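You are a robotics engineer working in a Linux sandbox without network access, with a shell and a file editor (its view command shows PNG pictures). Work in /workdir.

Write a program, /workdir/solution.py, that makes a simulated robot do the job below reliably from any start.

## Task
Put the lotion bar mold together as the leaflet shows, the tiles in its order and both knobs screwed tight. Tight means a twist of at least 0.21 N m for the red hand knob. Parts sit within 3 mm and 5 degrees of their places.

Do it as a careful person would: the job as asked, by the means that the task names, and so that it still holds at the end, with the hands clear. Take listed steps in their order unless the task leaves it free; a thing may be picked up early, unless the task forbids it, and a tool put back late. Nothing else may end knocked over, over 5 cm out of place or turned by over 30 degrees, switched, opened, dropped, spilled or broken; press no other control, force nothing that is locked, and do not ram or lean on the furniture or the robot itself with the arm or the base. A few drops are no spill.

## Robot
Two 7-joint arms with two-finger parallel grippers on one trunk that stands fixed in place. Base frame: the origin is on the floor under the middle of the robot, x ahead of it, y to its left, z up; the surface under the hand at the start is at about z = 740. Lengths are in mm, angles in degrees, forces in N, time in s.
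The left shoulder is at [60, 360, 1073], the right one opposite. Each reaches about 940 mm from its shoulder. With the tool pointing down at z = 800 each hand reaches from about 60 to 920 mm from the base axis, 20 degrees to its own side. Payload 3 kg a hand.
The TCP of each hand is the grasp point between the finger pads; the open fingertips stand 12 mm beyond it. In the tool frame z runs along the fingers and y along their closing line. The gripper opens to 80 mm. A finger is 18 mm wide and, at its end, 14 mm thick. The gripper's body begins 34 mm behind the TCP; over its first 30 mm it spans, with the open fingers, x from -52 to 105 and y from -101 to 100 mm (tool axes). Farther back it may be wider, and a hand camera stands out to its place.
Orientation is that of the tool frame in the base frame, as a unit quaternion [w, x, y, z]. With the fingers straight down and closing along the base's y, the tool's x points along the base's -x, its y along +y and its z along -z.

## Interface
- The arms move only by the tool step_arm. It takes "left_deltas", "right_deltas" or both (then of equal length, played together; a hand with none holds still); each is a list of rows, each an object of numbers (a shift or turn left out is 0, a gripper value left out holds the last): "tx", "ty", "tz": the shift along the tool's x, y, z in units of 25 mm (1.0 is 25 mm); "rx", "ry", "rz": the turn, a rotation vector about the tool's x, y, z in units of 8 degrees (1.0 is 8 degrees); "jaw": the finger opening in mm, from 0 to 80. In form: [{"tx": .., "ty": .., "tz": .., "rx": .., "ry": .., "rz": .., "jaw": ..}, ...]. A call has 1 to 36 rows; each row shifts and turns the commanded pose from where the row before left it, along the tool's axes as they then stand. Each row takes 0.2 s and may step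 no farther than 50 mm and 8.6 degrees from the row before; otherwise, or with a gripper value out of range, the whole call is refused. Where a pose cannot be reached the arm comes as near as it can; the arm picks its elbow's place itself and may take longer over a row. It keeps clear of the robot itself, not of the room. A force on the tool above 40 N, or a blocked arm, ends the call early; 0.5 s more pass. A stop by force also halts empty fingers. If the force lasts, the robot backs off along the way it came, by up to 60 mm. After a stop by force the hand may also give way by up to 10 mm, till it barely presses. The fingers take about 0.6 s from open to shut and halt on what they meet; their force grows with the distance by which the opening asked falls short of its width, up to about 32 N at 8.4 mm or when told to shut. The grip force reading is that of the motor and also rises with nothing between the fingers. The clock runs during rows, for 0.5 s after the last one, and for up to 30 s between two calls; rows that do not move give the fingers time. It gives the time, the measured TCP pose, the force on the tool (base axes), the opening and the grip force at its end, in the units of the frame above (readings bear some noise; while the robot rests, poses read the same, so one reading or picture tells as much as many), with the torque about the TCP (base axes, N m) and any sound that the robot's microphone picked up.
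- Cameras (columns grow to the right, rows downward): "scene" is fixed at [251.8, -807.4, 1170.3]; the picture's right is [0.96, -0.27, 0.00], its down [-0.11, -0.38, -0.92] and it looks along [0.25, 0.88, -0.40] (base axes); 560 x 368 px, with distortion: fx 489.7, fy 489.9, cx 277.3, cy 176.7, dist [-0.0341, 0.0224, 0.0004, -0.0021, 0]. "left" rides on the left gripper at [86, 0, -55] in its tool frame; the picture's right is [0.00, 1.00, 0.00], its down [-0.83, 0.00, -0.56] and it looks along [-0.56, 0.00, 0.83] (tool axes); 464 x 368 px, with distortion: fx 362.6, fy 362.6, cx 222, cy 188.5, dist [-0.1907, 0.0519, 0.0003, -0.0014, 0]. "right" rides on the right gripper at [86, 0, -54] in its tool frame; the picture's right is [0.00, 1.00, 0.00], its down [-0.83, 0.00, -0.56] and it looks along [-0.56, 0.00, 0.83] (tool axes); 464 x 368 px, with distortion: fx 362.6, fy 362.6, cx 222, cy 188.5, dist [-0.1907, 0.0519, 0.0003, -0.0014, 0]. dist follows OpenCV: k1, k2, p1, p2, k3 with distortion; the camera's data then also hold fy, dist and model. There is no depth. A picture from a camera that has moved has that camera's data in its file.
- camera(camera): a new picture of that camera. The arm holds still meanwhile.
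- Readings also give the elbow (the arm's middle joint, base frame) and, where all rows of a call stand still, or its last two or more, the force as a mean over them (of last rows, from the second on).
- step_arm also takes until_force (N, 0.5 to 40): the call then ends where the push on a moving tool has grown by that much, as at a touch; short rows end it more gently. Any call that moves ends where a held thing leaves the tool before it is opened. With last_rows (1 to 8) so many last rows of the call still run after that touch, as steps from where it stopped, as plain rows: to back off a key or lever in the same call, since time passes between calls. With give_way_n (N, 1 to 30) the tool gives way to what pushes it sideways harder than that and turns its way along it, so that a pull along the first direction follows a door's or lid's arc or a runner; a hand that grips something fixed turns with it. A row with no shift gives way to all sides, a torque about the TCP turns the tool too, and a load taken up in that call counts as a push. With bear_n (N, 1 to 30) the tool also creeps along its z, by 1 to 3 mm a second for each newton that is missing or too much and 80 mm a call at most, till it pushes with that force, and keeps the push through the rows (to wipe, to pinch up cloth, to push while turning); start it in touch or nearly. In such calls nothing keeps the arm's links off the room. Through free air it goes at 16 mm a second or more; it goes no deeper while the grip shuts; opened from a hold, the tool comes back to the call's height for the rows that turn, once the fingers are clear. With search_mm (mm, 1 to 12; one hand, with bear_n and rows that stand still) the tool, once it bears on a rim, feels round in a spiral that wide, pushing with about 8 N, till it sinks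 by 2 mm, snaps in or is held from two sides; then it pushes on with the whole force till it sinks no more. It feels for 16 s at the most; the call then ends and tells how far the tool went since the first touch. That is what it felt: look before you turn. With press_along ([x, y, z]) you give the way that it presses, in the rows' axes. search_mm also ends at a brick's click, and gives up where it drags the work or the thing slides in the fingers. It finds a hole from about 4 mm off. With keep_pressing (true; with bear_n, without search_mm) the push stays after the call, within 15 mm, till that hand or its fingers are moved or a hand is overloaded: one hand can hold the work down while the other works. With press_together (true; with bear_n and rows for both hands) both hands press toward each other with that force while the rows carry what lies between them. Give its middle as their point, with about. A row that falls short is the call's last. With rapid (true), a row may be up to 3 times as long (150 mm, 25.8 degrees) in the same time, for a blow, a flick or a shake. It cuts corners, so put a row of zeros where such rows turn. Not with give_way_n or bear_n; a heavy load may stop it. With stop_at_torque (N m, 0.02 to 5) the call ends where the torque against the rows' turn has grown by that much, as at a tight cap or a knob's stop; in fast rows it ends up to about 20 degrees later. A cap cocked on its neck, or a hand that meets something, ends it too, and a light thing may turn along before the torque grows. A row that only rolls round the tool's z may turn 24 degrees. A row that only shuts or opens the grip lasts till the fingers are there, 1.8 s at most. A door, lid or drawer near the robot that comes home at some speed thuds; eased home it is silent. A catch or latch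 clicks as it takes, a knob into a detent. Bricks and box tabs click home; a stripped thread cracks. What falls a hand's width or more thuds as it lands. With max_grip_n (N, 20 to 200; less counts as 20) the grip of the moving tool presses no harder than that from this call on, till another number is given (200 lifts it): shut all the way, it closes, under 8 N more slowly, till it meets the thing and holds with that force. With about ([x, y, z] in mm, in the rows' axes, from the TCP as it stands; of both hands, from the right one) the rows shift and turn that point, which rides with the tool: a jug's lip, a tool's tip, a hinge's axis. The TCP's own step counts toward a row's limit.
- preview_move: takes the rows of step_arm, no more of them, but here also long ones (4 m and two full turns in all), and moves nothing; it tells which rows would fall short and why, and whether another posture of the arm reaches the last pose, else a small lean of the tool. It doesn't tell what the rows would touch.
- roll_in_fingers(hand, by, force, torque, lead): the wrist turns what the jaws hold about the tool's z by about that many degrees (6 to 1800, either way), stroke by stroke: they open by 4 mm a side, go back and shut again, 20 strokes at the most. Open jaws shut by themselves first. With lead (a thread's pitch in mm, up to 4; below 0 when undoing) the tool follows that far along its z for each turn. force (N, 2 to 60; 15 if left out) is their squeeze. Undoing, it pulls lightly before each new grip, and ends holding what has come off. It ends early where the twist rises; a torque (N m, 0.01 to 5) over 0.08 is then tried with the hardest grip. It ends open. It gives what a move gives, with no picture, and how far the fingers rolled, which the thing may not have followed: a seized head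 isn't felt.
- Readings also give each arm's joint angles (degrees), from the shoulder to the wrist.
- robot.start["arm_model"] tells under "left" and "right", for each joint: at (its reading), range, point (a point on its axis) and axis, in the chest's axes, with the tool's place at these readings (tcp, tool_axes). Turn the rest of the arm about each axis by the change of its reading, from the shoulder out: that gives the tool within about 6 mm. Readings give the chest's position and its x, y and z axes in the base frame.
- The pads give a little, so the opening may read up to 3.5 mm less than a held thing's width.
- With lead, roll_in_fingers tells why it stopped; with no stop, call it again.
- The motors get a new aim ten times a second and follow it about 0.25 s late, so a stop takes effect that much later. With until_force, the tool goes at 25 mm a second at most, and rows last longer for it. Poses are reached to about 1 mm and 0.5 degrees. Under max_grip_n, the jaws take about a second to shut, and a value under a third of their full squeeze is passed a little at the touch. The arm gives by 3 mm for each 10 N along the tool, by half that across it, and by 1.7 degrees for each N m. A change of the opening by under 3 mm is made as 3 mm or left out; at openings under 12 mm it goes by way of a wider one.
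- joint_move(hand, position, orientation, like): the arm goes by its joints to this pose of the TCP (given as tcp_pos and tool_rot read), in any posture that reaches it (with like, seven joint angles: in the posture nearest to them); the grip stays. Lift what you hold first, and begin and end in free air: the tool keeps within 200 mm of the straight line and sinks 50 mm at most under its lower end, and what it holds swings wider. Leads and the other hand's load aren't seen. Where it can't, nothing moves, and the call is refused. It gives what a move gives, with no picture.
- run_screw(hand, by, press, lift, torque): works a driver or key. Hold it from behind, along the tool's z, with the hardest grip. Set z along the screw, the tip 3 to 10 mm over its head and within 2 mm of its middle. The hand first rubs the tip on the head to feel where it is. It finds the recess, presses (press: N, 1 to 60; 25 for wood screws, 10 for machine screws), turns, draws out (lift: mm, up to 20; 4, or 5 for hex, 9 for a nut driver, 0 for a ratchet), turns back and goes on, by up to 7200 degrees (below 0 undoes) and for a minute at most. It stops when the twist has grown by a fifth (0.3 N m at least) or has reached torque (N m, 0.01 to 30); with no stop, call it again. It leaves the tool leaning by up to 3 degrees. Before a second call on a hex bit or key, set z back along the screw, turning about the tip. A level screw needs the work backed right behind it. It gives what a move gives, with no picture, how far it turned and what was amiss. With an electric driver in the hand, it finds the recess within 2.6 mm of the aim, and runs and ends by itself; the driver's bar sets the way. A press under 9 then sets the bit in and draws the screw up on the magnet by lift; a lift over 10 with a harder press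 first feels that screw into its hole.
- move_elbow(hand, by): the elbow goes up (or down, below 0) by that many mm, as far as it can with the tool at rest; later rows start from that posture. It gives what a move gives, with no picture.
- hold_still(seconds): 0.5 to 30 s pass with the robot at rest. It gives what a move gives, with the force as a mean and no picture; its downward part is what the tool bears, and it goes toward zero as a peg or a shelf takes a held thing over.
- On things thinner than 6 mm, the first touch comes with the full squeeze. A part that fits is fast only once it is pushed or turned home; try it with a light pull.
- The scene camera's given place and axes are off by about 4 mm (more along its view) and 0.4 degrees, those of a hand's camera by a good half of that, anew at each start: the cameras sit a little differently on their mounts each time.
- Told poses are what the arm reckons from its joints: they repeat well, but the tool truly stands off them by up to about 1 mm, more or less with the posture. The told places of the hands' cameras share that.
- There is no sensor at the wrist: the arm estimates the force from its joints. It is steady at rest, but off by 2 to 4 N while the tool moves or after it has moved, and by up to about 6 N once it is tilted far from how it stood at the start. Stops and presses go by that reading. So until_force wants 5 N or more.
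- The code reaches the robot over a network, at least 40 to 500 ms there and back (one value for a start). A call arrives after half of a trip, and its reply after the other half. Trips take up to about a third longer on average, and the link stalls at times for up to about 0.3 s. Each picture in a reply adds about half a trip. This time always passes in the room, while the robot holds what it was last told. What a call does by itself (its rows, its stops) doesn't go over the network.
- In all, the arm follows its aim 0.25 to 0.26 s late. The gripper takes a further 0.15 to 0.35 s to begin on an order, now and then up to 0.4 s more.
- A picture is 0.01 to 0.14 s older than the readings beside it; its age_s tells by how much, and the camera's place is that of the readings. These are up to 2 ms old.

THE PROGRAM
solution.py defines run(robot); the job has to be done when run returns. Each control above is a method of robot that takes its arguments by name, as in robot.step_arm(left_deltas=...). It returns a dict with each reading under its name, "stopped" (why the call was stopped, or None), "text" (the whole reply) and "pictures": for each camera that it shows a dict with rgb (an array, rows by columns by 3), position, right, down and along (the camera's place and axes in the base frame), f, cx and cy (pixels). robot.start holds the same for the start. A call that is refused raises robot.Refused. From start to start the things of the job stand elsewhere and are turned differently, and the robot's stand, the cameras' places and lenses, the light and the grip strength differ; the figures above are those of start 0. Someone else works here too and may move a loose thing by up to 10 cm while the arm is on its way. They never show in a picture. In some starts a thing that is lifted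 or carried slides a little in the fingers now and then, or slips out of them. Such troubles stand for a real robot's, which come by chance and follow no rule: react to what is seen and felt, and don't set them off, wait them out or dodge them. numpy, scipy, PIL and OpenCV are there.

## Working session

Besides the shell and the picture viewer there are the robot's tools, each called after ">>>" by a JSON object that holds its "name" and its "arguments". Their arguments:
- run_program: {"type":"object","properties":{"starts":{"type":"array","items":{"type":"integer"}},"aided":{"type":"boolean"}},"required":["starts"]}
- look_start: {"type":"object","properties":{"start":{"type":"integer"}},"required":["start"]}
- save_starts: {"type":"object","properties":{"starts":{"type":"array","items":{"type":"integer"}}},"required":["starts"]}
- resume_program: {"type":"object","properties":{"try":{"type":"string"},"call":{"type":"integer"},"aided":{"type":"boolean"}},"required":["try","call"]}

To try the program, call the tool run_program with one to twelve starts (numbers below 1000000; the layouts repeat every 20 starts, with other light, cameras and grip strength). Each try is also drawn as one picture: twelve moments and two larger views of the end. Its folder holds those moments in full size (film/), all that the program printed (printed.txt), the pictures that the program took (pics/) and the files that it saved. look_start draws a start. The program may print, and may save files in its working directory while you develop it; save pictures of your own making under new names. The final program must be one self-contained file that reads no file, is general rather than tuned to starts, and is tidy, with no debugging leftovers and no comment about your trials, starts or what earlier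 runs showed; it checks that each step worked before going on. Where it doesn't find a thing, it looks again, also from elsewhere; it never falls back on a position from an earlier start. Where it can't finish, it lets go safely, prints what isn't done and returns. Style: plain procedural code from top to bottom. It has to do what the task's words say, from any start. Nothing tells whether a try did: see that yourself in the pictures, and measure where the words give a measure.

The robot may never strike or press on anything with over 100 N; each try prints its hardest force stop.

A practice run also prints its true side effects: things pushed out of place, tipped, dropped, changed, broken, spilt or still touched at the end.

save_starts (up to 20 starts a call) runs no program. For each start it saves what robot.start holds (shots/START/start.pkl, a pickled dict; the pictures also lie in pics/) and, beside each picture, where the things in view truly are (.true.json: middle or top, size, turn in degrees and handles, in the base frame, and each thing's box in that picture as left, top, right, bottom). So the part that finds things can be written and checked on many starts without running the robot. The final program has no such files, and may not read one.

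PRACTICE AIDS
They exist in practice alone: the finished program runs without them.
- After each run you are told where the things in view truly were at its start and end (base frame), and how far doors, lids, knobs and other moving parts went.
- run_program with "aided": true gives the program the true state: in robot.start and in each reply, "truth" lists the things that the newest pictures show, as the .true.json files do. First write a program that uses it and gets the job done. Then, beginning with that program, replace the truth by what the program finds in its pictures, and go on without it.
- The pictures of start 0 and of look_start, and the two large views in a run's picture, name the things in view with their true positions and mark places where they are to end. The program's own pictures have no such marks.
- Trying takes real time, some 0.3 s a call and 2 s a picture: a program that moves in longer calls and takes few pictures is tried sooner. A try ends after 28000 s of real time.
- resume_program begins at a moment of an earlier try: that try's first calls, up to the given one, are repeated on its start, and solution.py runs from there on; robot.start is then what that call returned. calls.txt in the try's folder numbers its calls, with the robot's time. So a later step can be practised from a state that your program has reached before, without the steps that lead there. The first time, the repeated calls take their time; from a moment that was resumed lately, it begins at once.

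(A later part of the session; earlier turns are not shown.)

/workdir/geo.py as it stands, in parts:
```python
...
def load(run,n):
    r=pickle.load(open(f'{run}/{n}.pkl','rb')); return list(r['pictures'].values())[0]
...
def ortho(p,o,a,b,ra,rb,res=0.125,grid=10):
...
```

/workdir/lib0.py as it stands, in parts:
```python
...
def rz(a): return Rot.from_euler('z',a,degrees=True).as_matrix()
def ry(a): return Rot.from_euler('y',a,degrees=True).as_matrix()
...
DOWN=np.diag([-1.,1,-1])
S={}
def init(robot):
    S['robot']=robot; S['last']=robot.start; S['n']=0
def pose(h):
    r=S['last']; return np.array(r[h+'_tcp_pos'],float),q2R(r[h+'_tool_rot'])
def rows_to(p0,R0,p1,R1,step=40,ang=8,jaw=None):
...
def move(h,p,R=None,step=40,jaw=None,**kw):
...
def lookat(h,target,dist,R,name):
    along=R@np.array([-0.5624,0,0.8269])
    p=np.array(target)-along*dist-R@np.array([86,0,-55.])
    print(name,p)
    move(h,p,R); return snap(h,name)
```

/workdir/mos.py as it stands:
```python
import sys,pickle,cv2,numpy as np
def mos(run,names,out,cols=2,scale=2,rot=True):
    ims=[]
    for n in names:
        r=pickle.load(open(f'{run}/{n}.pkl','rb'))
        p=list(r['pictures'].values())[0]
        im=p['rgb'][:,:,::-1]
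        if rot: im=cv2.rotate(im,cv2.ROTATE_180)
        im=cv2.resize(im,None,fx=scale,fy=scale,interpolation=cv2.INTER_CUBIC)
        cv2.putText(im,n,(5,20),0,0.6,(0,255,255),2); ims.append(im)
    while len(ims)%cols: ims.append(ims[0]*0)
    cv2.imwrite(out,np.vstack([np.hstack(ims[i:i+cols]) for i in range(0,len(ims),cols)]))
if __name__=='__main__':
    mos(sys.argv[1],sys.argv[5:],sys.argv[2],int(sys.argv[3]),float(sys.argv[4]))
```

```bash
cd /workdir; R=runs/005_start0; head -42 $R/printed.txt | cut -c1-170; python3 mos.py $R tmp/a.png 3 1.3 g_back g_side2 g_front j0 j20 j54
```

```text
left t 1.4 err [ 0.  -0.3 -0.2] [0.   0.   0.11] F [0.4, -0.3, 0.5] w 79.9 None []
m 1.4 [500.0, 99.7, 899.8] [0.0, -0.001, 1.0, 0.0] [0.4, -0.3, 0.5] 79.9 0.0 [23.3, 9.5, 7.2, 135.0, -2.1, 35.6, 32.2] None
hold 2.6 [500.3, 99.9, 900.1] [-0.001, -0.001, 1.0, 0.0] [0.4, -0.4, 0.5] 79.9 0.1 [23.3, 9.5, 7.2, 135.0, -2.0, 35.7, 32.1] None
hold 4.3 [500.3, 99.9, 900.1] [-0.001, -0.001, 1.0, 0.0] [0.4, -0.4, 0.5] 79.9 0.0 [23.3, 9.5, 7.2, 135.0, -2.0, 35.7, 32.1] None
zero 5.2 [500.3, 99.9, 900.1] [-0.001, -0.001, 1.0, 0.0] [0.4, -0.1, 0.4] 79.9 0.1 [23.3, 9.5, 7.2, 135.0, -2.0, 35.7, 32.1] None
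zero 6.1 [500.3, 99.9, 900.1] [-0.001, -0.001, 1.0, 0.0] [0.4, -0.2, 0.7] 79.9 0.0 [23.3, 9.5, 7.2, 135.0, -2.0, 35.7, 32.1] None
+y.2 7.0 [500.3, 99.9, 900.1] [-0.001, -0.001, 1.0, 0.0] [0.3, -0.4, 0.5] 79.9 0.0 [23.3, 9.5, 7.2, 135.0, -2.0, 35.7, 32.1] None
+y.2 8.0 [500.3, 99.9, 900.1] [-0.001, -0.001, 1.0, 0.0] [0.4, -0.5, 0.5] 79.9 0.0 [23.3, 9.5, 7.2, 135.0, -2.0, 35.7, 32.1] None
+y.2 8.8 [500.3, 99.9, 900.1] [-0.001, -0.001, 1.0, 0.0] [0.1, -0.3, 0.5] 79.9 0.0 [23.3, 9.5, 7.2, 135.0, -2.0, 35.7, 32.1] None
+y.2 9.8 [500.7, 100.9, 900.2] [-0.001, -0.001, 1.0, 0.0] [0.2, 0.0, 0.3] 79.9 0.0 [23.2, 9.4, 7.1, 135.0, -2.0, 35.7, 32.0] None
+y.2 10.7 [500.7, 100.8, 900.2] [-0.001, -0.001, 1.0, 0.0] [0.1, -0.1, 0.2] 79.9 0.1 [23.2, 9.4, 7.1, 135.0, -2.0, 35.7, 32.0] None
-y.2 11.6 [500.7, 100.9, 900.2] [-0.001, -0.001, 1.0, 0.0] [0.2, -0.1, 0.2] 79.9 0.1 [23.2, 9.4, 7.1, 135.0, -2.0, 35.7, 32.0] None
-y.2 12.5 [500.7, 100.8, 900.2] [-0.001, -0.001, 1.0, 0.0] [0.2, -0.2, 0.4] 79.9 0.0 [23.2, 9.4, 7.1, 135.0, -2.0, 35.7, 32.0] None
-y.2 13.4 [500.7, 100.9, 900.2] [-0.001, -0.001, 1.0, 0.0] [0.1, -0.2, 0.1] 79.9 0.1 [23.2, 9.4, 7.1, 135.0, -2.0, 35.7, 32.0] None
-y.2 14.3 [500.6, 99.8, 900.0] [-0.001, -0.001, 1.0, 0.0] [0.2, 0.1, 0.4] 79.9 0.1 [23.3, 9.5, 7.2, 135.0, -2.0, 35.7, 32.1] None
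-y.2 15.2 [500.6, 99.9, 900.0] [-0.001, -0.001, 1.0, 0.0] [0.3, 0.2, 0.1] 79.9 0.0 [23.3, 9.5, 7.2, 135.0, -2.0, 35.7, 32.1] None
+z1 16.1 [500.6, 99.8, 901.1] [-0.001, -0.001, 1.0, 0.0] [0.4, 0.2, 0.1] 79.9 0.0 [23.3, 9.4, 7.2, 134.9, -2.0, 35.9, 32.1] None
+z1 17.0 [500.5, 99.7, 902.2] [-0.001, -0.001, 1.0, 0.0] [0.4, 0.2, -0.2] 79.9 0.1 [23.3, 9.2, 7.2, 134.9, -2.0, 36.0, 32.0] None
+z1 17.9 [500.5, 99.9, 903.2] [-0.001, -0.001, 1.0, 0.0] [0.1, 0.0, -0.5] 79.9 0.1 [23.3, 9.1, 7.2, 134.9, -1.9, 36.2, 32.0] None
+y100 19.4 [500.0, 200.4, 903.1] [-0.001, -0.001, 1.0, -0.001] [0.3, -0.7, -0.3] 79.9 0.1 [16.8, 3.0, 3.1, 143.4, -0.1, 33.6, 20.0] None
-y100 20.9 [500.2, 99.7, 902.4] [-0.001, -0.001, 1.0, 0.002] [0.9, 0.8, -0.1] 79.9 0.2 [22.9, 9.2, 7.6, 134.9, -2.2, 36.2, 32.3] None
+y100 22.4 [500.0, 200.4, 902.5] [-0.001, 0.0, 1.0, -0.001] [1.6, 0.4, 0.8] 79.9 0.0 [16.4, 3.0, 3.5, 143.4, -0.1, 33.5, 20.1] None
-y100 23.9 [500.0, 99.8, 902.6] [-0.001, -0.001, 1.0, 0.002] [0.5, -0.6, 0.1] 79.9 0.1 [22.5, 9.2, 8.0, 134.9, -2.3, 36.2, 32.4] None
+y100s 26.0 [500.5, 199.8, 903.0] [-0.001, -0.001, 1.0, 0.0] [-1.3, -0.3, 0.9] 79.9 0.0 [16.0, 3.1, 3.9, 143.2, -0.4, 33.7, 20.3] None
-y100s 28.1 [499.9, 99.9, 902.8] [-0.001, -0.001, 1.0, 0.0] [0.6, 0.4, -0.5] 79.9 0.2 [22.1, 9.1, 8.4, 135.0, -2.2, 36.1, 32.3] None
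+y100s 30.2 [500.2, 199.9, 903.3] [-0.001, -0.001, 1.0, 0.0] [-0.1, 0.4, 0.7] 79.9 0.0 [15.6, 3.0, 4.3, 143.3, -0.4, 33.7, 20.4] None
-y100s 32.4 [499.9, 99.8, 903.1] [-0.001, -0.001, 1.0, 0.0] [0.5, 1.1, -0.4] 79.9 0.1 [21.7, 9.1, 8.8, 135.0, -2.3, 36.1, 32.3] None
dn 34.2 [500.4, 99.7, 872.6] [-0.001, -0.001, 1.0, 0.0] [1.1, 0.0, 0.0] 79.9 0.1 [21.9, 13.1, 8.4, 135.2, -3.6, 32.0, 33.2] None
up 36.1 [499.9, 99.9, 902.6] [-0.001, -0.001, 1.0, 0.0] [0.7, 0.1, 0.2] 79.9 0.1 [21.6, 9.2, 8.8, 135.0, -2.4, 36.0, 32.4] None
dn 38.1 [500.3, 99.8, 872.9] [-0.001, -0.001, 1.0, 0.0] [-0.2, 0.7, 0.7] 79.9 0.1 [21.9, 13.1, 8.4, 135.2, -3.6, 32.0, 33.2] None
up 40.0 [499.9, 100.0, 902.6] [-0.001, -0.001, 1.0, 0.0] [0.7, 0.2, 0.6] 79.9 0.0 [21.6, 9.1, 8.9, 135.0, -2.4, 36.1, 32.3] None
rz.2 40.9 [500.0, 100.0, 902.6] [-0.001, 0.004, 1.0, 0.0] [0.5, 0.1, 0.7] 79.9 0.1 [21.5, 9.1, 8.9, 135.0, -2.4, 36.1, 31.8] None
rz.2 41.8 [500.0, 100.0, 902.6] [-0.001, 0.004, 1.0, 0.0] [0.6, 0.1, 0.6] 79.9 0.0 [21.5, 9.1, 8.9, 135.0, -2.4, 36.1, 31.9] None
rz.2 42.7 [500.0, 100.0, 902.6] [-0.001, 0.004, 1.0, 0.0] [0.8, 0.0, 0.7] 79.9 0.1 [21.5, 9.1, 8.9, 135.0, -2.4, 36.1, 31.9] None
left t 45.8 err [ 0.   0.  -0.4] [ 0.   -0.32 -0.32] F [-0.5, -0.5, 0.8] w 79.9 None []
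m 45.8 [500.0, 100.0, 999.6] [0.002, 0.709, 0.705, 0.002] [-0.5, -0.5, 0.8] 79.9 0.0 [17.7, -1.3, 12.9, 131.4, 0.2, 49.6, -59.9] None
time_s: 45.8
left_tcp_pos: [500.0, 100.0, 999.6]
left_tool_rot: [0.002, 0.709, 0.705, 0.002]
left_ft_force: [-0.5, -0.5, 0.8]
left_moment: [0.0, -0.04, -0.15]
left_width: 79.9
```

View /workdir/tmp/a.png

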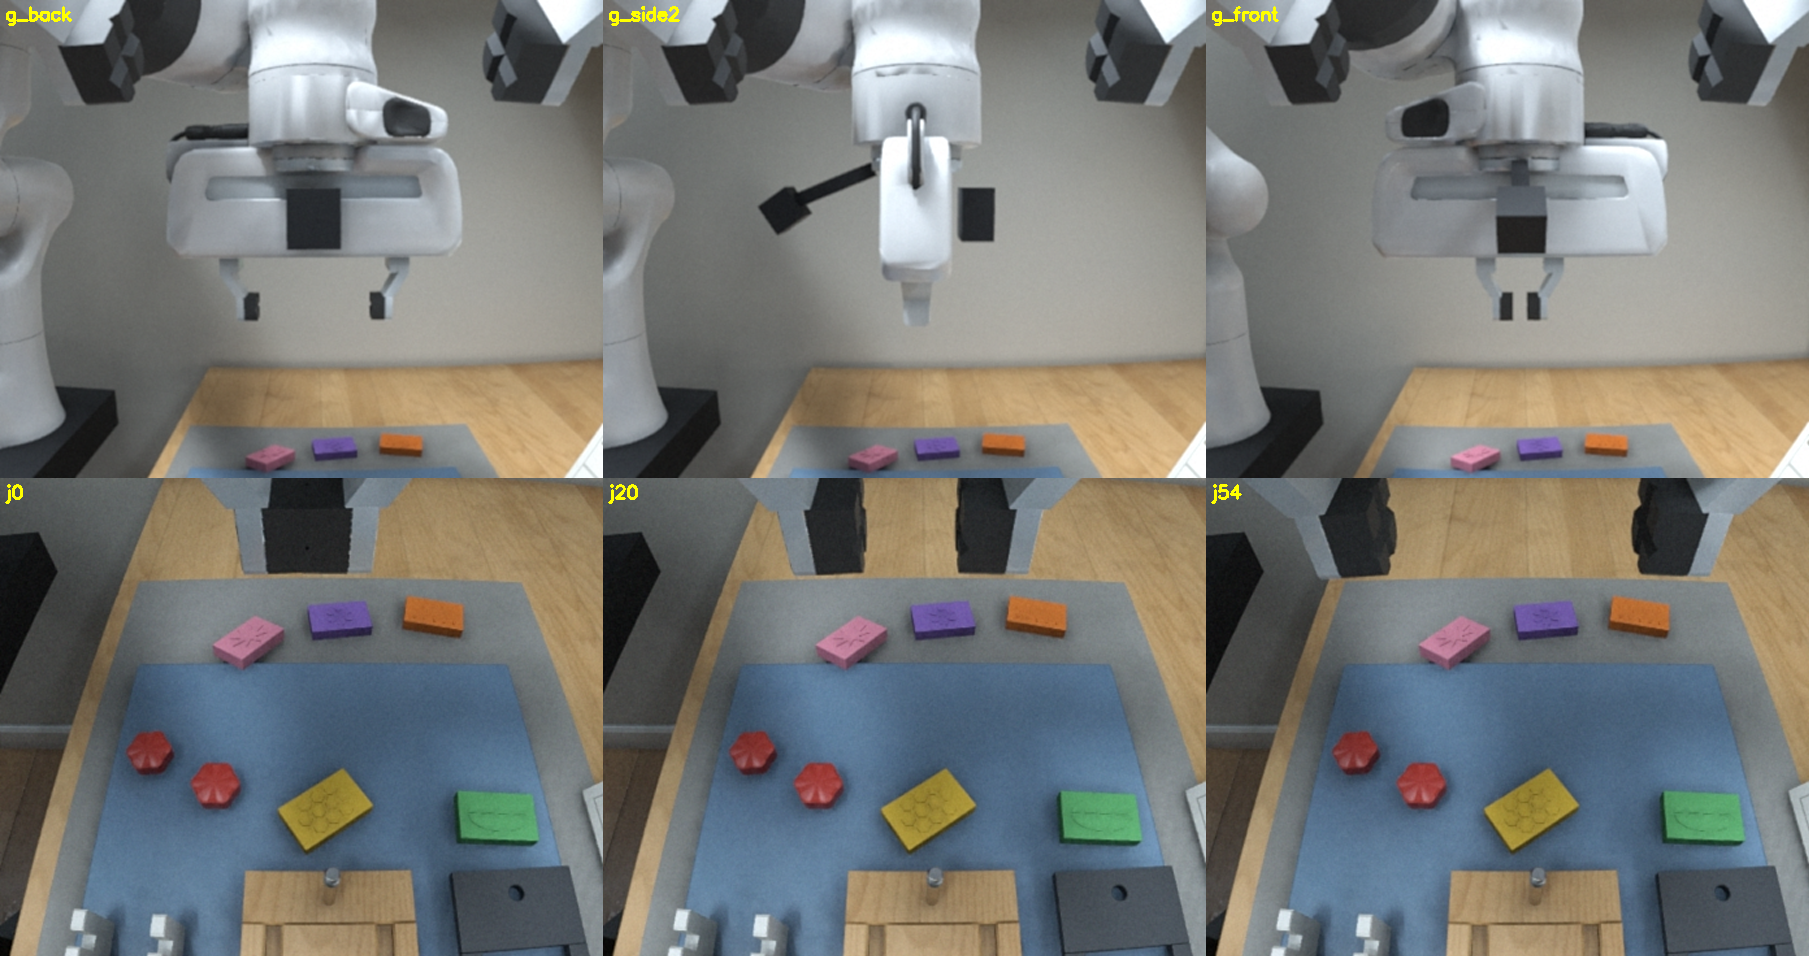

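```bash
cd /workdir; python3 -c "
from geo import *
R='runs/005_start0'
a=ortho(load(R,'g_back'),[500,100,1000],[1,0,0],[0,0,1],(-10,110),(-20,90),0.2)
b=ortho(load(R,'g_side2'),[500,100,1000],[1,0,0],[0,0,1],(-115,65),(-20,90),0.2)
cv2.imwrite('tmp/a.png',np.hstack([a,b]))
"
cat lib0.py > solution.py; cat >> solution.py <<'E'
import builtins, time
LOG=open('log.txt','w')
def print(*a): builtins.print(*a,file=LOG,flush=True)
def both(pl,Rl,pr,Rr):
    a=rows_to(*pose('left'),np.array(pl,float),Rl); b=rows_to(*pose('right'),np.array(pr,float),Rr)
    n=max(len(a),len(b))+2
    a+= [{}]*(n-len(a)); b+=[{}]*(n-len(b))
    S['last']=S['robot'].step_arm(left_deltas=a,right_deltas=b); print(S['last']['stopped'],S['last']['left_tcp_pos'],S['last']['right_tcp_pos'])
def snap(h,name):
    S['last']=S['robot'].step_arm(**{h+'_deltas':[{}]})
    r=S['robot'].camera(camera=h); r['read']=S['last']
    pickle.dump(r,open(f'{name}.pkl','wb'))
    return r
def run(robot):
    t0=time.time()
    init(robot)
    pickle.dump(robot.start,open('start.pkl','wb'))
    R=ry(28)@DOWN
    both([600,420,1120],R,[600,20,1120],R); snap('left','sl1'); snap('right','sr1')
    both([600,160,1120],R,[600,-240,1120],R); snap('left','sl2'); r=snap('right','sr2')
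    b=[t for t in r['truth'] if t['name']=='mold base'] if isinstance(r['truth'],list) else r['truth']
    print(b)
    c=np.array(b[0]['centre'],float); c[2]=768
    for h,o,pk in (('left','right',[400,-380,1080]),('right','left',[400,420,1080])):
        move(o,pk,DOWN)
        s=-1 if h=='left' else 1
        lookat(h,c,300,ry(10)@DOWN,h+'_c0')
        lookat(h,c,180,DOWN,h+'_c1')
        lookat(h,c,180,rz(s*90)@DOWN,h+'_c2')
        lookat(h,c,300,rz(s*90)@ry(15)@DOWN,h+'_c3')
        move(h,c+[0,0,180],DOWN)
        lookat(h,c,190,rz(-s*60)@DOWN,h+'_c4')
        move(h,c+[-50,0,250],DOWN)
    print(time.time()-t0)
E
```

```text
(no output)
```

View /workdir/tmp/a.png

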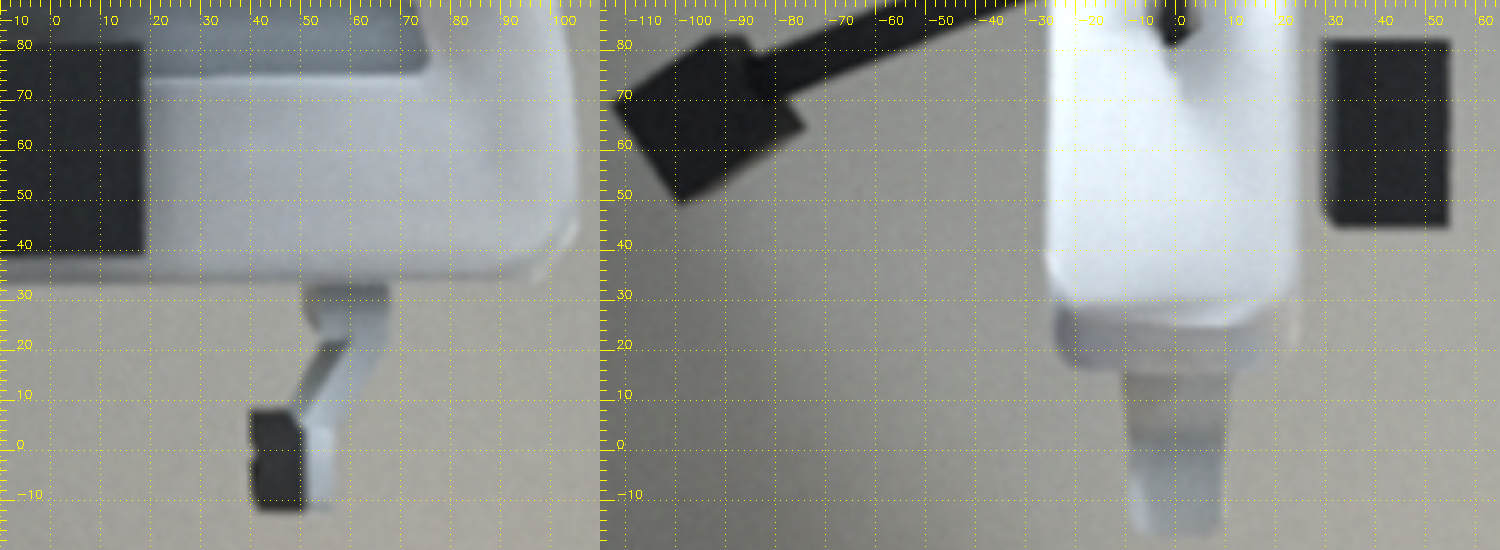

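>>> {"name": "run_program", "arguments": {"starts": [0,1,3,6], "aided": true}}

```text
start 0: the program ran to its end; ended at 61 s after 46 calls; force stops 0; side effects: none; picture: runs/006_start0/film.png
truly, at the start (base frame, mm): mold base middle [511.0, -60.0, 790.0], turned -90.0 degrees; honeycomb tile middle [510.0, 135.0, 756.0], turned -55.0 degrees; flower tile middle [526.0, 323.0, 746.0], turned 97.0 degrees; leaf tile middle [626.0, 127.0, 756.0], turned -95.0 degrees; star tile middle [447.0, 291.0, 752.0], turned 144.0 degrees; stripe tile middle [614.0, 329.0, 746.0], turned -102.0 degrees; long mold wall middle [373.0, -60.0, 772.0], turned -90.0 degrees; long mold wall middle [419.0, -60.0, 772.0], turned -90.0 degrees; mold end middle [621.0, -305.0, 769.0], turned 0.0 degrees; mold divider middle [578.0, -305.0, 769.0], turned 0.0 degrees; mold divider middle [535.0, -305.0, 769.0], turned 0.0 degrees; mold divider middle [492.0, -305.0, 769.0], turned 0.0 degrees; mold divider middle [449.0, -305.0, 769.0], turned 0.0 degrees; mold end middle [406.0, -305.0, 769.0], turned 0.0 degrees; clamp frame middle [625.0, -60.0, 766.0], turned -90.0 degrees; red hand knob middle [436.0, 150.0, 760.0], turned -90.0 degrees
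truly, at the end (base frame, mm): mold base middle [511.0, -60.0, 790.0], turned -90.0 degrees; honeycomb tile middle [510.0, 135.0, 756.0], turned -55.0 degrees; flower tile middle [526.0, 323.0, 746.0], turned 97.0 degrees; leaf tile middle [626.0, 127.0, 756.0], turned -95.0 degrees; star tile middle [447.0, 291.0, 752.0], turned 144.0 degrees; stripe tile middle [614.0, 329.0, 746.0], turned -102.0 degrees; long mold wall middle [373.0, -60.0, 772.0], turned -90.0 degrees; long mold wall middle [419.0, -60.0, 772.0], turned -90.0 degrees; mold end middle [621.0, -305.0, 769.0], turned 0.0 degrees; mold divider middle [578.0, -305.0, 769.0], turned 0.0 degrees; mold divider middle [535.0, -305.0, 769.0], turned 0.0 degrees; mold divider middle [492.0, -305.0, 769.0], turned 0.0 degrees; mold divider middle [449.0, -305.0, 769.0], turned 0.0 degrees; mold end middle [406.0, -305.0, 769.0], turned 0.0 degrees; clamp frame middle [625.0, -60.0, 766.0], turned -90.0 degrees; red hand knob middle [436.0, 150.0, 760.0], turned -90.0 degrees

start 1: the program ran to its end; ended at 65 s after 46 calls; force stops 0; side effects: none; picture: runs/006_start1/film.png
truly, at the start (base frame, mm): mold base middle [661.0, 140.0, 790.0], turned -90.0 degrees; honeycomb tile middle [651.0, 350.0, 756.0], turned -90.0 degrees; flower tile middle [531.0, 527.0, 746.0], turned 64.0 degrees; leaf tile middle [763.0, 359.0, 756.0], turned -155.0 degrees; star tile middle [640.0, 535.0, 746.0], turned 103.0 degrees; stripe tile middle [732.0, 483.0, 753.0], turned -15.0 degrees; long mold wall middle [523.0, 140.0, 772.0], turned -90.0 degrees; long mold wall middle [569.0, 140.0, 772.0], turned -90.0 degrees; mold end middle [771.0, -105.0, 769.0], turned 0.0 degrees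; mold divider middle [728.0, -105.0, 769.0], turned 0.0 degrees; mold divider middle [685.0, -105.0, 769.0], turned 0.0 degrees; mold divider middle [642.0, -105.0, 769.0], turned 0.0 degrees; mold divider middle [599.0, -105.0, 769.0], turned 0.0 degrees; mold end middle [556.0, -105.0, 769.0], turned 0.0 degrees; clamp frame middle [775.0, 140.0, 766.0], turned -90.0 degrees; red hand knob middle [586.0, 350.0, 760.0], turned -90.0 degrees
truly, at the end (base frame, mm): mold base middle [661.0, 140.0, 790.0], turned -90.0 degrees; honeycomb tile middle [651.0, 350.0, 756.0], turned -90.0 degrees; flower tile middle [531.0, 527.0, 746.0], turned 64.0 degrees; leaf tile middle [763.0, 359.0, 756.0], turned -155.0 degrees; star tile middle [640.0, 535.0, 746.0], turned 103.0 degrees; stripe tile middle [732.0, 483.0, 753.0], turned -15.0 degrees; long mold wall middle [523.0, 140.0, 772.0], turned -90.0 degrees; long mold wall middle [569.0, 140.0, 772.0], turned -90.0 degrees; mold end middle [771.0, -105.0, 769.0], turned 0.0 degrees; mold divider middle [728.0, -105.0, 769.0], turned 0.0 degrees; mold divider middle [685.0, -105.0, 769.0], turned 0.0 degrees; mold divider middle [642.0, -105.0, 769.0], turned 0.0 degrees; mold divider middle [599.0, -105.0, 769.0], turned 0.0 degrees; mold end middle [556.0, -105.0, 769.0], turned 0.0 degrees; clamp frame middle [775.0, 140.0, 766.0], turned -90.0 degrees; red hand knob middle [586.0, 350.0, 760.0], turned -90.0 degrees

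start 3: the program ran to its end; ended at 63 s after 46 calls; force stops 0; side effects: none; picture: runs/006_start3/film.png
truly, at the start (base frame, mm): mold base middle [611.0, 40.0, 790.0], turned -90.0 degrees; honeycomb tile middle [601.0, 250.0, 756.0], turned -90.0 degrees; flower tile middle [766.0, 426.0, 746.0], turned 156.0 degrees; leaf tile middle [748.0, 244.0, 756.0], turned 83.0 degrees; star tile middle [519.0, 346.0, 756.0], turned -169.0 degrees; stripe tile middle [694.0, 314.0, 756.0], turned -32.0 degrees; long mold wall middle [473.0, 40.0, 772.0], turned -90.0 degrees; long mold wall middle [519.0, 40.0, 772.0], turned -90.0 degrees; mold end middle [721.0, -205.0, 769.0], turned 0.0 degrees; mold divider middle [678.0, -205.0, 769.0], turned 0.0 degrees; mold divider middle [635.0, -205.0, 769.0], turned 0.0 degrees; mold divider middle [592.0, -205.0, 769.0], turned 0.0 degrees; mold divider middle [549.0, -205.0, 769.0], turned 0.0 degrees; mold end middle [506.0, -205.0, 769.0], turned 0.0 degrees; clamp frame middle [725.0, 40.0, 766.0], turned -90.0 degrees; red hand knob middle [527.0, 193.0, 760.0], turned 102.0 degrees
truly, at the end (base frame, mm): mold base middle [611.0, 40.0, 790.0], turned -90.0 degrees; honeycomb tile middle [601.0, 250.0, 756.0], turned -90.0 degrees; flower tile middle [766.0, 426.0, 746.0], turned 156.0 degrees; leaf tile middle [748.0, 244.0, 756.0], turned 83.0 degrees; star tile middle [519.0, 346.0, 756.0], turned -169.0 degrees; stripe tile middle [694.0, 314.0, 756.0], turned -32.0 degrees; long mold wall middle [473.0, 40.0, 772.0], turned -90.0 degrees; long mold wall middle [519.0, 40.0, 772.0], turned -90.0 degrees; mold end middle [721.0, -205.0, 769.0], turned 0.0 degrees; mold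 divider middle [678.0, -205.0, 769.0], turned 0.0 degrees; mold divider middle [635.0, -205.0, 769.0], turned 0.0 degrees; mold divider middle [592.0, -205.0, 769.0], turned 0.0 degrees; mold divider middle [549.0, -205.0, 769.0], turned 0.0 degrees; mold end middle [506.0, -205.0, 769.0], turned 0.0 degrees; clamp frame middle [725.0, 40.0, 766.0], turned -90.0 degrees; red hand knob middle [527.0, 193.0, 760.0], turned 102.0 degrees

start 6: the program ran to its end; ended at 54 s after 46 calls; force stops 0; side effects: none; picture: runs/006_start6/film.png
truly, at the start (base frame, mm): mold base middle [602.0, -41.0, 790.0], turned 88.0 degrees; honeycomb tile middle [629.0, 183.0, 756.0], turned -114.0 degrees; flower tile middle [667.0, 310.0, 756.0], turned -179.0 degrees; leaf tile middle [705.0, 200.0, 756.0], turned -90.0 degrees; star tile middle [522.0, 313.0, 756.0], turned -73.0 degrees; stripe tile middle [611.0, 303.0, 756.0], turned -166.0 degrees; long mold wall middle [476.0, -9.0, 772.0], turned -90.0 degrees; long mold wall middle [522.0, -9.0, 772.0], turned -90.0 degrees; mold end middle [724.0, -255.0, 769.0], turned 0.0 degrees; mold divider middle [681.0, -255.0, 769.0], turned 0.0 degrees; mold divider middle [638.0, -255.0, 769.0], turned 0.0 degrees; mold divider middle [595.0, -254.0, 769.0], turned 0.0 degrees; mold divider middle [552.0, -254.0, 769.0], turned 0.0 degrees; mold end middle [509.0, -254.0, 769.0], turned 0.0 degrees; clamp frame middle [728.0, -10.0, 766.0], turned -90.0 degrees; red hand knob middle [529.0, 155.0, 760.0], turned 92.0 degrees
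truly, at the end (base frame, mm): mold base middle [602.0, -41.0, 790.0], turned 88.0 degrees; honeycomb tile middle [629.0, 183.0, 756.0], turned -114.0 degrees; flower tile middle [667.0, 310.0, 756.0], turned -179.0 degrees; leaf tile middle [705.0, 200.0, 756.0], turned -90.0 degrees; star tile middle [522.0, 313.0, 756.0], turned -73.0 degrees; stripe tile middle [611.0, 303.0, 756.0], turned -166.0 degrees; long mold wall middle [476.0, -9.0, 772.0], turned -90.0 degrees; long mold wall middle [522.0, -9.0, 772.0], turned -90.0 degrees; mold end middle [724.0, -255.0, 769.0], turned 0.0 degrees; mold divider middle [681.0, -255.0, 769.0], turned 0.0 degrees; mold divider middle [638.0, -255.0, 769.0], turned 0.0 degrees; mold divider middle [595.0, -254.0, 769.0], turned 0.0 degrees; mold divider middle [552.0, -254.0, 769.0], turned 0.0 degrees; mold end middle [509.0, -254.0, 769.0], turned 0.0 degrees; clamp frame middle [728.0, -10.0, 766.0], turned -90.0 degrees; red hand knob middle [529.0, 155.0, 760.0], turned 92.0 degrees
```

```bash
cd /workdir; ls runs; cat runs/*_start1/log.txt | cut -c1-150 | tail -32
```

```text
002_start1
003_start0
004_start0
005_start0
006_start0
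006_start1
006_start3
006_start6
None [600.2, 419.2, 1120.1] [600.2, 19.7, 1119.7]
None [598.9, 159.9, 1120.4] [599.8, -239.7, 1119.5]
[{'name': 'mold base', 'centre': [661.0, 140.0, 790.0], 'size': [300.0, 100.0, 79.0], 'yaw': -90.0, 'tilt': 0, 'foot_top_z': [750.0, 829.0]}]
right t 13.2 err [ 0.2 -1.1  0.8] [ 0.23 -0.23  0.23] F [0.3, 0.7, 0.0] w 80.0 None []
left_c0 [613.06295633 140.         972.50101013]
left t 14.9 err [ 1.4 -0.3  0.1] [-0.13 -0.24 -0.22] F [2.0, -0.5, 1.2] w 80.0 None []
left_c1 [645.768 140.    861.842]
left t 18.0 err [-0.3 -0.5  0.5] [-0.23  0.34 -0.11] F [-0.1, 1.0, 0.9] w 80.0 None []
left_c2 [661.    155.232 861.842]
left t 22.8 err [-0.6 -0.1  0.2] [ 0.08 -0.24 -0.  ] F [0.3, 0.9, 1.5] w 80.0 None []
left_c3 [661.         169.93119131 975.90081069]
left t 25.7 err [ 0.   0.8 -0.9] [-0.05 -0.   -0.  ] F [1.9, 1.6, -0.7] w 80.0 None []
left t 30.5 err [-0.2  0.3 -0.2] [-0.11  0.    0.34] F [1.5, -0.5, 1.8] w 80.0 None []
left_c4 [650.572      121.93817418 870.111     ]
left t 33.1 err [-0.4 -0.4 -0.1] [-0.21  0.14 -0.16] F [1.4, 2.2, 0.8] w 80.0 None []
left t 37.2 err [-0.2 -0.3  0. ] [ 0.11  0.   -0.11] F [2.2, 0.4, 1.1] w 80.0 None []
left t 39.9 err [-0.2 -1.1 -0.2] [-0.11 -0.23 -0.11] F [2.7, -0.1, 1.5] w 80.0 None []
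right_c0 [613.06295633 140.         972.50101013]
right t 44.4 err [ 0.7 -0.7 -1.3] [-0.34  0.1   0.03] F [0.3, 0.0, -0.6] w 80.0 None []
right_c1 [645.768 140.    861.842]
right t 48.1 err [-0.3  0.8  1. ] [0.46 0.   0.  ] F [-0.2, -0.3, 0.4] w 80.0 None []
right_c2 [661.    124.768 861.842]
right t 53.0 err [-0.4 -0.3 -0.4] [-0.16  0.   -0.16] F [0.3, 1.0, 0.2] w 80.0 None []
right_c3 [661.         110.06880869 975.90081069]
right t 56.5 err [ 0.  -1.2 -0.4] [0.14 0.09 0.07] F [-0.1, 0.0, 0.6] w 80.0 None []
right t 59.7 err [ -1.2 -28.4  25.9] [-10.65  10.52  81.82] F [0.1, -1.0, -1.1] w 80.0 None []
right_c4 [650.572      158.06182582 870.111     ]
right t 60.9 err [  6.9 -44.6  93.7] [ -4.48  15.55 129.91] F [-0.2, -0.2, -0.7] w 80.0 None []
right t 65.1 err [ 0.  -0.1  0.2] [ 0.11  0.   -0.34] F [0.1, -1.1, -0.7] w 80.0 None []
39.08012056350708
```

```bash
cd /workdir; python3 -c "
import pickle
for n in ('right_c2','right_c3','right_c4'):
    r=pickle.load(open(f'runs/006_start1/{n}.pkl','rb'))['read']; print(r['text'])
" | grep -v "left_\|chest"; tail -12 runs/006_start1/calls.txt; grep "right t" runs/006_start3/log.txt runs/006_start0/log.txt | cut -c1-100
```

```text
time_s: 54.0
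right_tcp_pos: [660.8, 124.5, 861.0]
right_tool_rot: [-0.001, -0.706, 0.708, -0.001]
right_ft_force: [-0.1, 0.3, 0.4]
right_mean force: [-0.07, 0.31, 0.41]
right_moment: [0.07, 0.0, 0.04]
right_width: 80.0
right_grip_force: 0.0
right_joint angles: [24.0, 59.0, 25.0, 62.2, -23.8, 63.6, -41.2]
right_elbow: [328.0, -201.7, 1171.9]
right joints allow a turn about the tool's z of: [170.0, -170.0]
time_s: 57.7
right_tcp_pos: [660.5, 109.4, 976.0]
right_tool_rot: [0.091, 0.701, -0.701, 0.091]
right_ft_force: [0.3, -0.3, 0.6]
right_mean force: [0.26, -0.27, 0.66]
right_moment: [0.39, -0.02, -0.06]
right_width: 80.0
right_grip_force: 0.1
right_joint angles: [37.3, 66.1, 14.0, 27.1, -23.6, 97.8, -46.9]
right_elbow: [304.1, -149.0, 1127.8]
right joints allow a turn about the tool's z of: [0.0, 0.0]
time_s: 61.9
right_tcp_pos: [657.5, 113.6, 964.4]
right_tool_rot: [-0.078, -0.575, 0.811, -0.081]
right_ft_force: [-0.3, -0.3, 0.0]
right_mean force: [-0.31, -0.3, -0.04]
right_moment: [0.29, 0.01, 0.01]
right_width: 80.0
right_grip_force: 0.1
right_joint angles: [40.6, 70.2, 1.0, 20.4, -9.4, 99.2, -30.4]
right_elbow: [306.0, -147.2, 1102.0]
right joints allow a turn about the tool's z of: [150.0, -180.0]
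35 49.5 s camera
36 53.0 s step_arm
37 54.0 s step_arm
38 54.3 s camera
39 56.5 s step_arm
40 57.7 s step_arm
41 58.0 s camera
42 59.7 s step_arm
43 60.9 s step_arm
44 61.9 s step_arm
45 62.2 s camera
46 65.1 s step_arm
runs/006_start3/log.txt:right t 13.2 err [ 0.4  1.  -1. ] [-0.11 -0.11 -0.34] F [-0.6, 0.2, -0.8] w 
runs/006_start3/log.txt:right t 42.4 err [-1.5 -1.3  1. ] [ 0.13 -0.02  0.22] F [-0.9, -0.5, -1.6] w
runs/006_start3/log.txt:right t 45.8 err [-0.5  0.3  0.5] [0.11 0.11 0.11] F [-0.9, -1.4, -0.8] w 80
runs/006_start3/log.txt:right t 50.2 err [ 0.3 -0.9  0.2] [-0.24  0.08  0.16] F [0.1, -0.1, -0.9] w 
runs/006_start3/log.txt:right t 52.8 err [0.2 0.1 0.1] [ 0.14 -0.09 -0.07] F [0.5, -0.3, -1.0] w 80.
runs/006_start3/log.txt:right t 57.4 err [ 0.  -0.2  0.5] [0.23 0.11 0.  ] F [-0.3, -1.0, -0.5] w 80
runs/006_start3/log.txt:right t 59.7 err [-0.1 -0.4 -1.1] [-0.11 -0.2  -0.  ] F [-0.4, -1.4, -0.4] w
runs/006_start3/log.txt:right t 63.4 err [-0.7  1.3  0. ] [-0.46  0.    0.  ] F [0.4, -0.6, -2.8] w 
runs/006_start0/log.txt:right t 12.4 err [-0.3  0.2  0.3] [0.   0.   0.23] F [0.7, 1.3, 0.0] w 79.9 
runs/006_start0/log.txt:right t 40.9 err [ 1.6 -1.8  1.1] [ 0.22 -0.02 -0.13] F [-1.1, -0.2, -0.7] w
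runs/006_start0/log.txt:right t 44.2 err [-0.3 -0.5 -0.6] [-0.23  0.23  0.23] F [-0.6, 1.3, 0.3] w 7
runs/006_start0/log.txt:right t 48.5 err [0.  0.7 0.3] [-0.   -0.16  0.  ] F [-0.2, 1.5, -0.4] w 79.
runs/006_start0/log.txt:right t 51.0 err [-0.4 -0.7 -0.6] [ 0.54 -0.19 -0.22] F [0.5, 1.3, -1.7] w 7
runs/006_start0/log.txt:right t 55.3 err [ 0.6 -0.1 -0.3] [-0.23  0.   -0.23] F [-0.2, -0.1, -0.7] w
runs/006_start0/log.txt:right t 57.7 err [-0.5 -0.2 -0.3] [-0.16 -0.04  0.16] F [-0.5, 0.0, 0.3] w 7
runs/006_start0/log.txt:right t 61.2 err [ 0.  -1.   0.7] [ 0.11 -0.23  0.34] F [0.7, 1.0, 0.0] w 79
```

View /workdir/runs/006_start1/film.png

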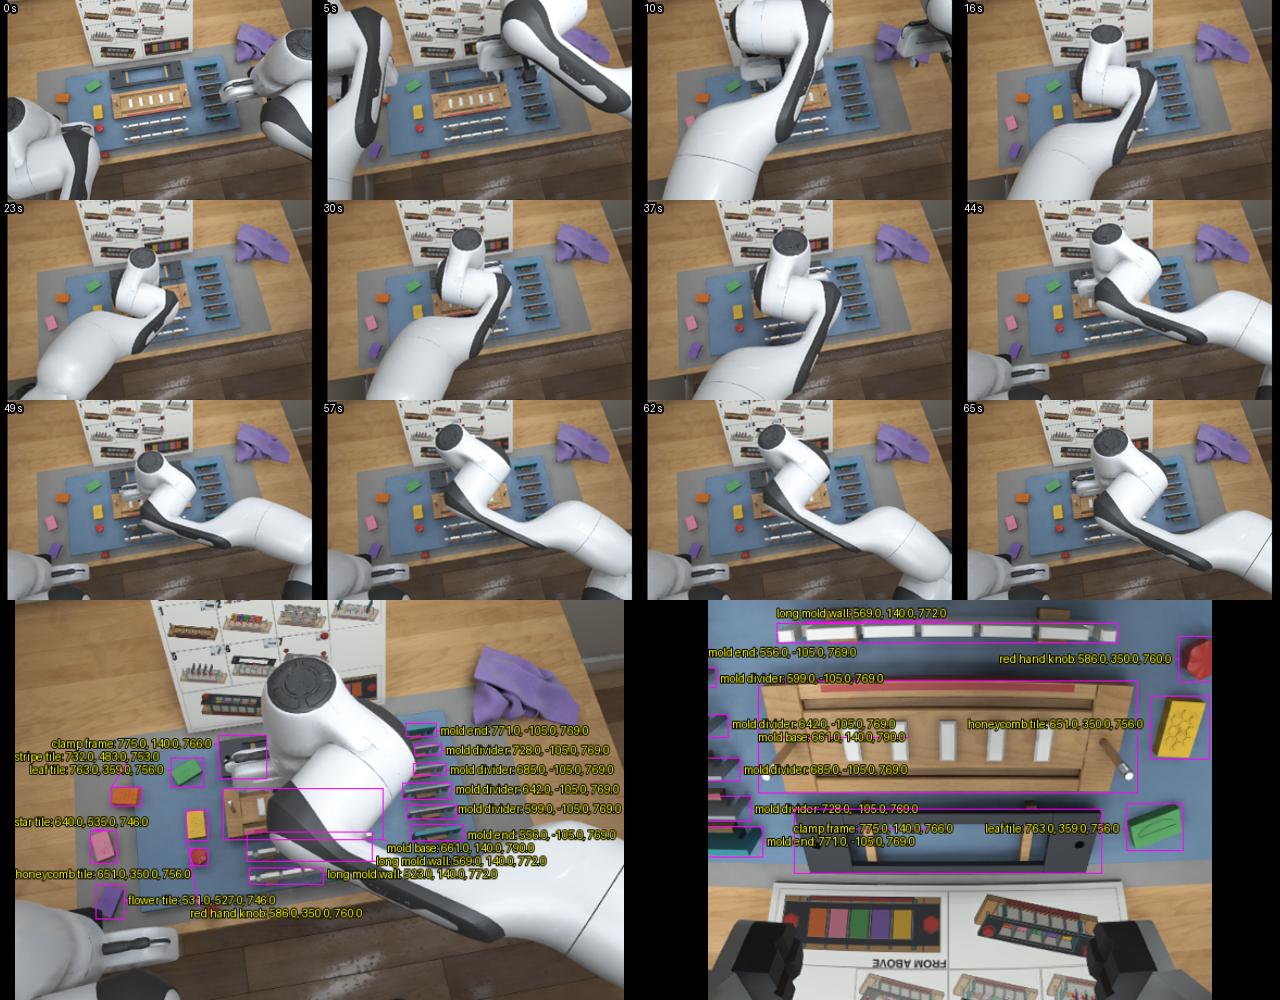

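```bash
cd /workdir
python3 -c "
from geo import *
ims=[]
for s in (0,1,3,6):
    ims.append(np.hstack([cv2.rotate(load(f'runs/006_start{s}',n)['rgb'],cv2.ROTATE_180) for n in ('sl1','sl2','sr1','sr2')]))
cv2.imwrite('tmp/a.png',np.vstack(ims[:3])[:,:,::-1])
from scipy.spatial.transform import Rotation as Rot
for s in (0,1,3):
  for h in ('left','right'):
    o=[]
    for i in range(5):
        r=pickle.load(open(f'runs/006_start{s}/{h}_c{i}.pkl','rb'));p=r['pictures'][h];q=r['read'][h+'_tool_rot']
        R=Rot.from_quat(q[1:]+q[:1]).as_matrix();C=np.array([p['right'],p['down'],p['along']]).T
        o.append(np.r_[R.T@(p['position']-r['read'][h+'_tcp_pos']),Rot.from_matrix(R.T@C).as_euler('zyx',degrees=True)])
    print(s,h,np.mean(o,0).round(2),np.std(o,0).round(2),p['dist'],p['cx'],p['cy'])
"
```

```text
0 left [ 8.592e+01 -3.400e-01 -5.415e+01  8.999e+01 -3.426e+01 -5.000e-02] [0.39 0.47 0.14 0.05 0.04 0.09] [-0.1907  0.0519  0.0003 -0.0014  0.    ] 222.0 188.5
0 right [ 85.81  -0.38 -55.11  90.04 -34.24   0.  ] [0.59 0.42 0.17 0.08 0.07 0.11] [-0.1907  0.0519  0.0003 -0.0014  0.    ] 222.0 188.5
1 left [ 8.555e+01 -2.100e-01 -5.412e+01  8.994e+01 -3.427e+01 -6.000e-02] [0.65 0.23 0.15 0.06 0.11 0.07] [-0.1907  0.0519  0.0003 -0.0014  0.    ] 222.0 188.5
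1 right [ 85.54  -0.73 -55.07  89.89 -34.28  -0.09] [0.57 0.1  0.11 0.02 0.05 0.07] [-0.1907  0.0519  0.0003 -0.0014  0.    ] 222.0 188.5
3 left [ 8.568e+01  4.700e-01 -5.412e+01  9.001e+01 -3.422e+01 -7.000e-02] [0.58 0.21 0.12 0.04 0.1  0.08] [-0.1907  0.0519  0.0003 -0.0014  0.    ] 222.0 188.5
3 right [ 8.589e+01  2.600e-01 -5.502e+01  9.000e+01 -3.430e+01 -5.000e-02] [0.58 0.32 0.15 0.05 0.09 0.08] [-0.1907  0.0519  0.0003 -0.0014  0.    ] 222.0 188.5
```

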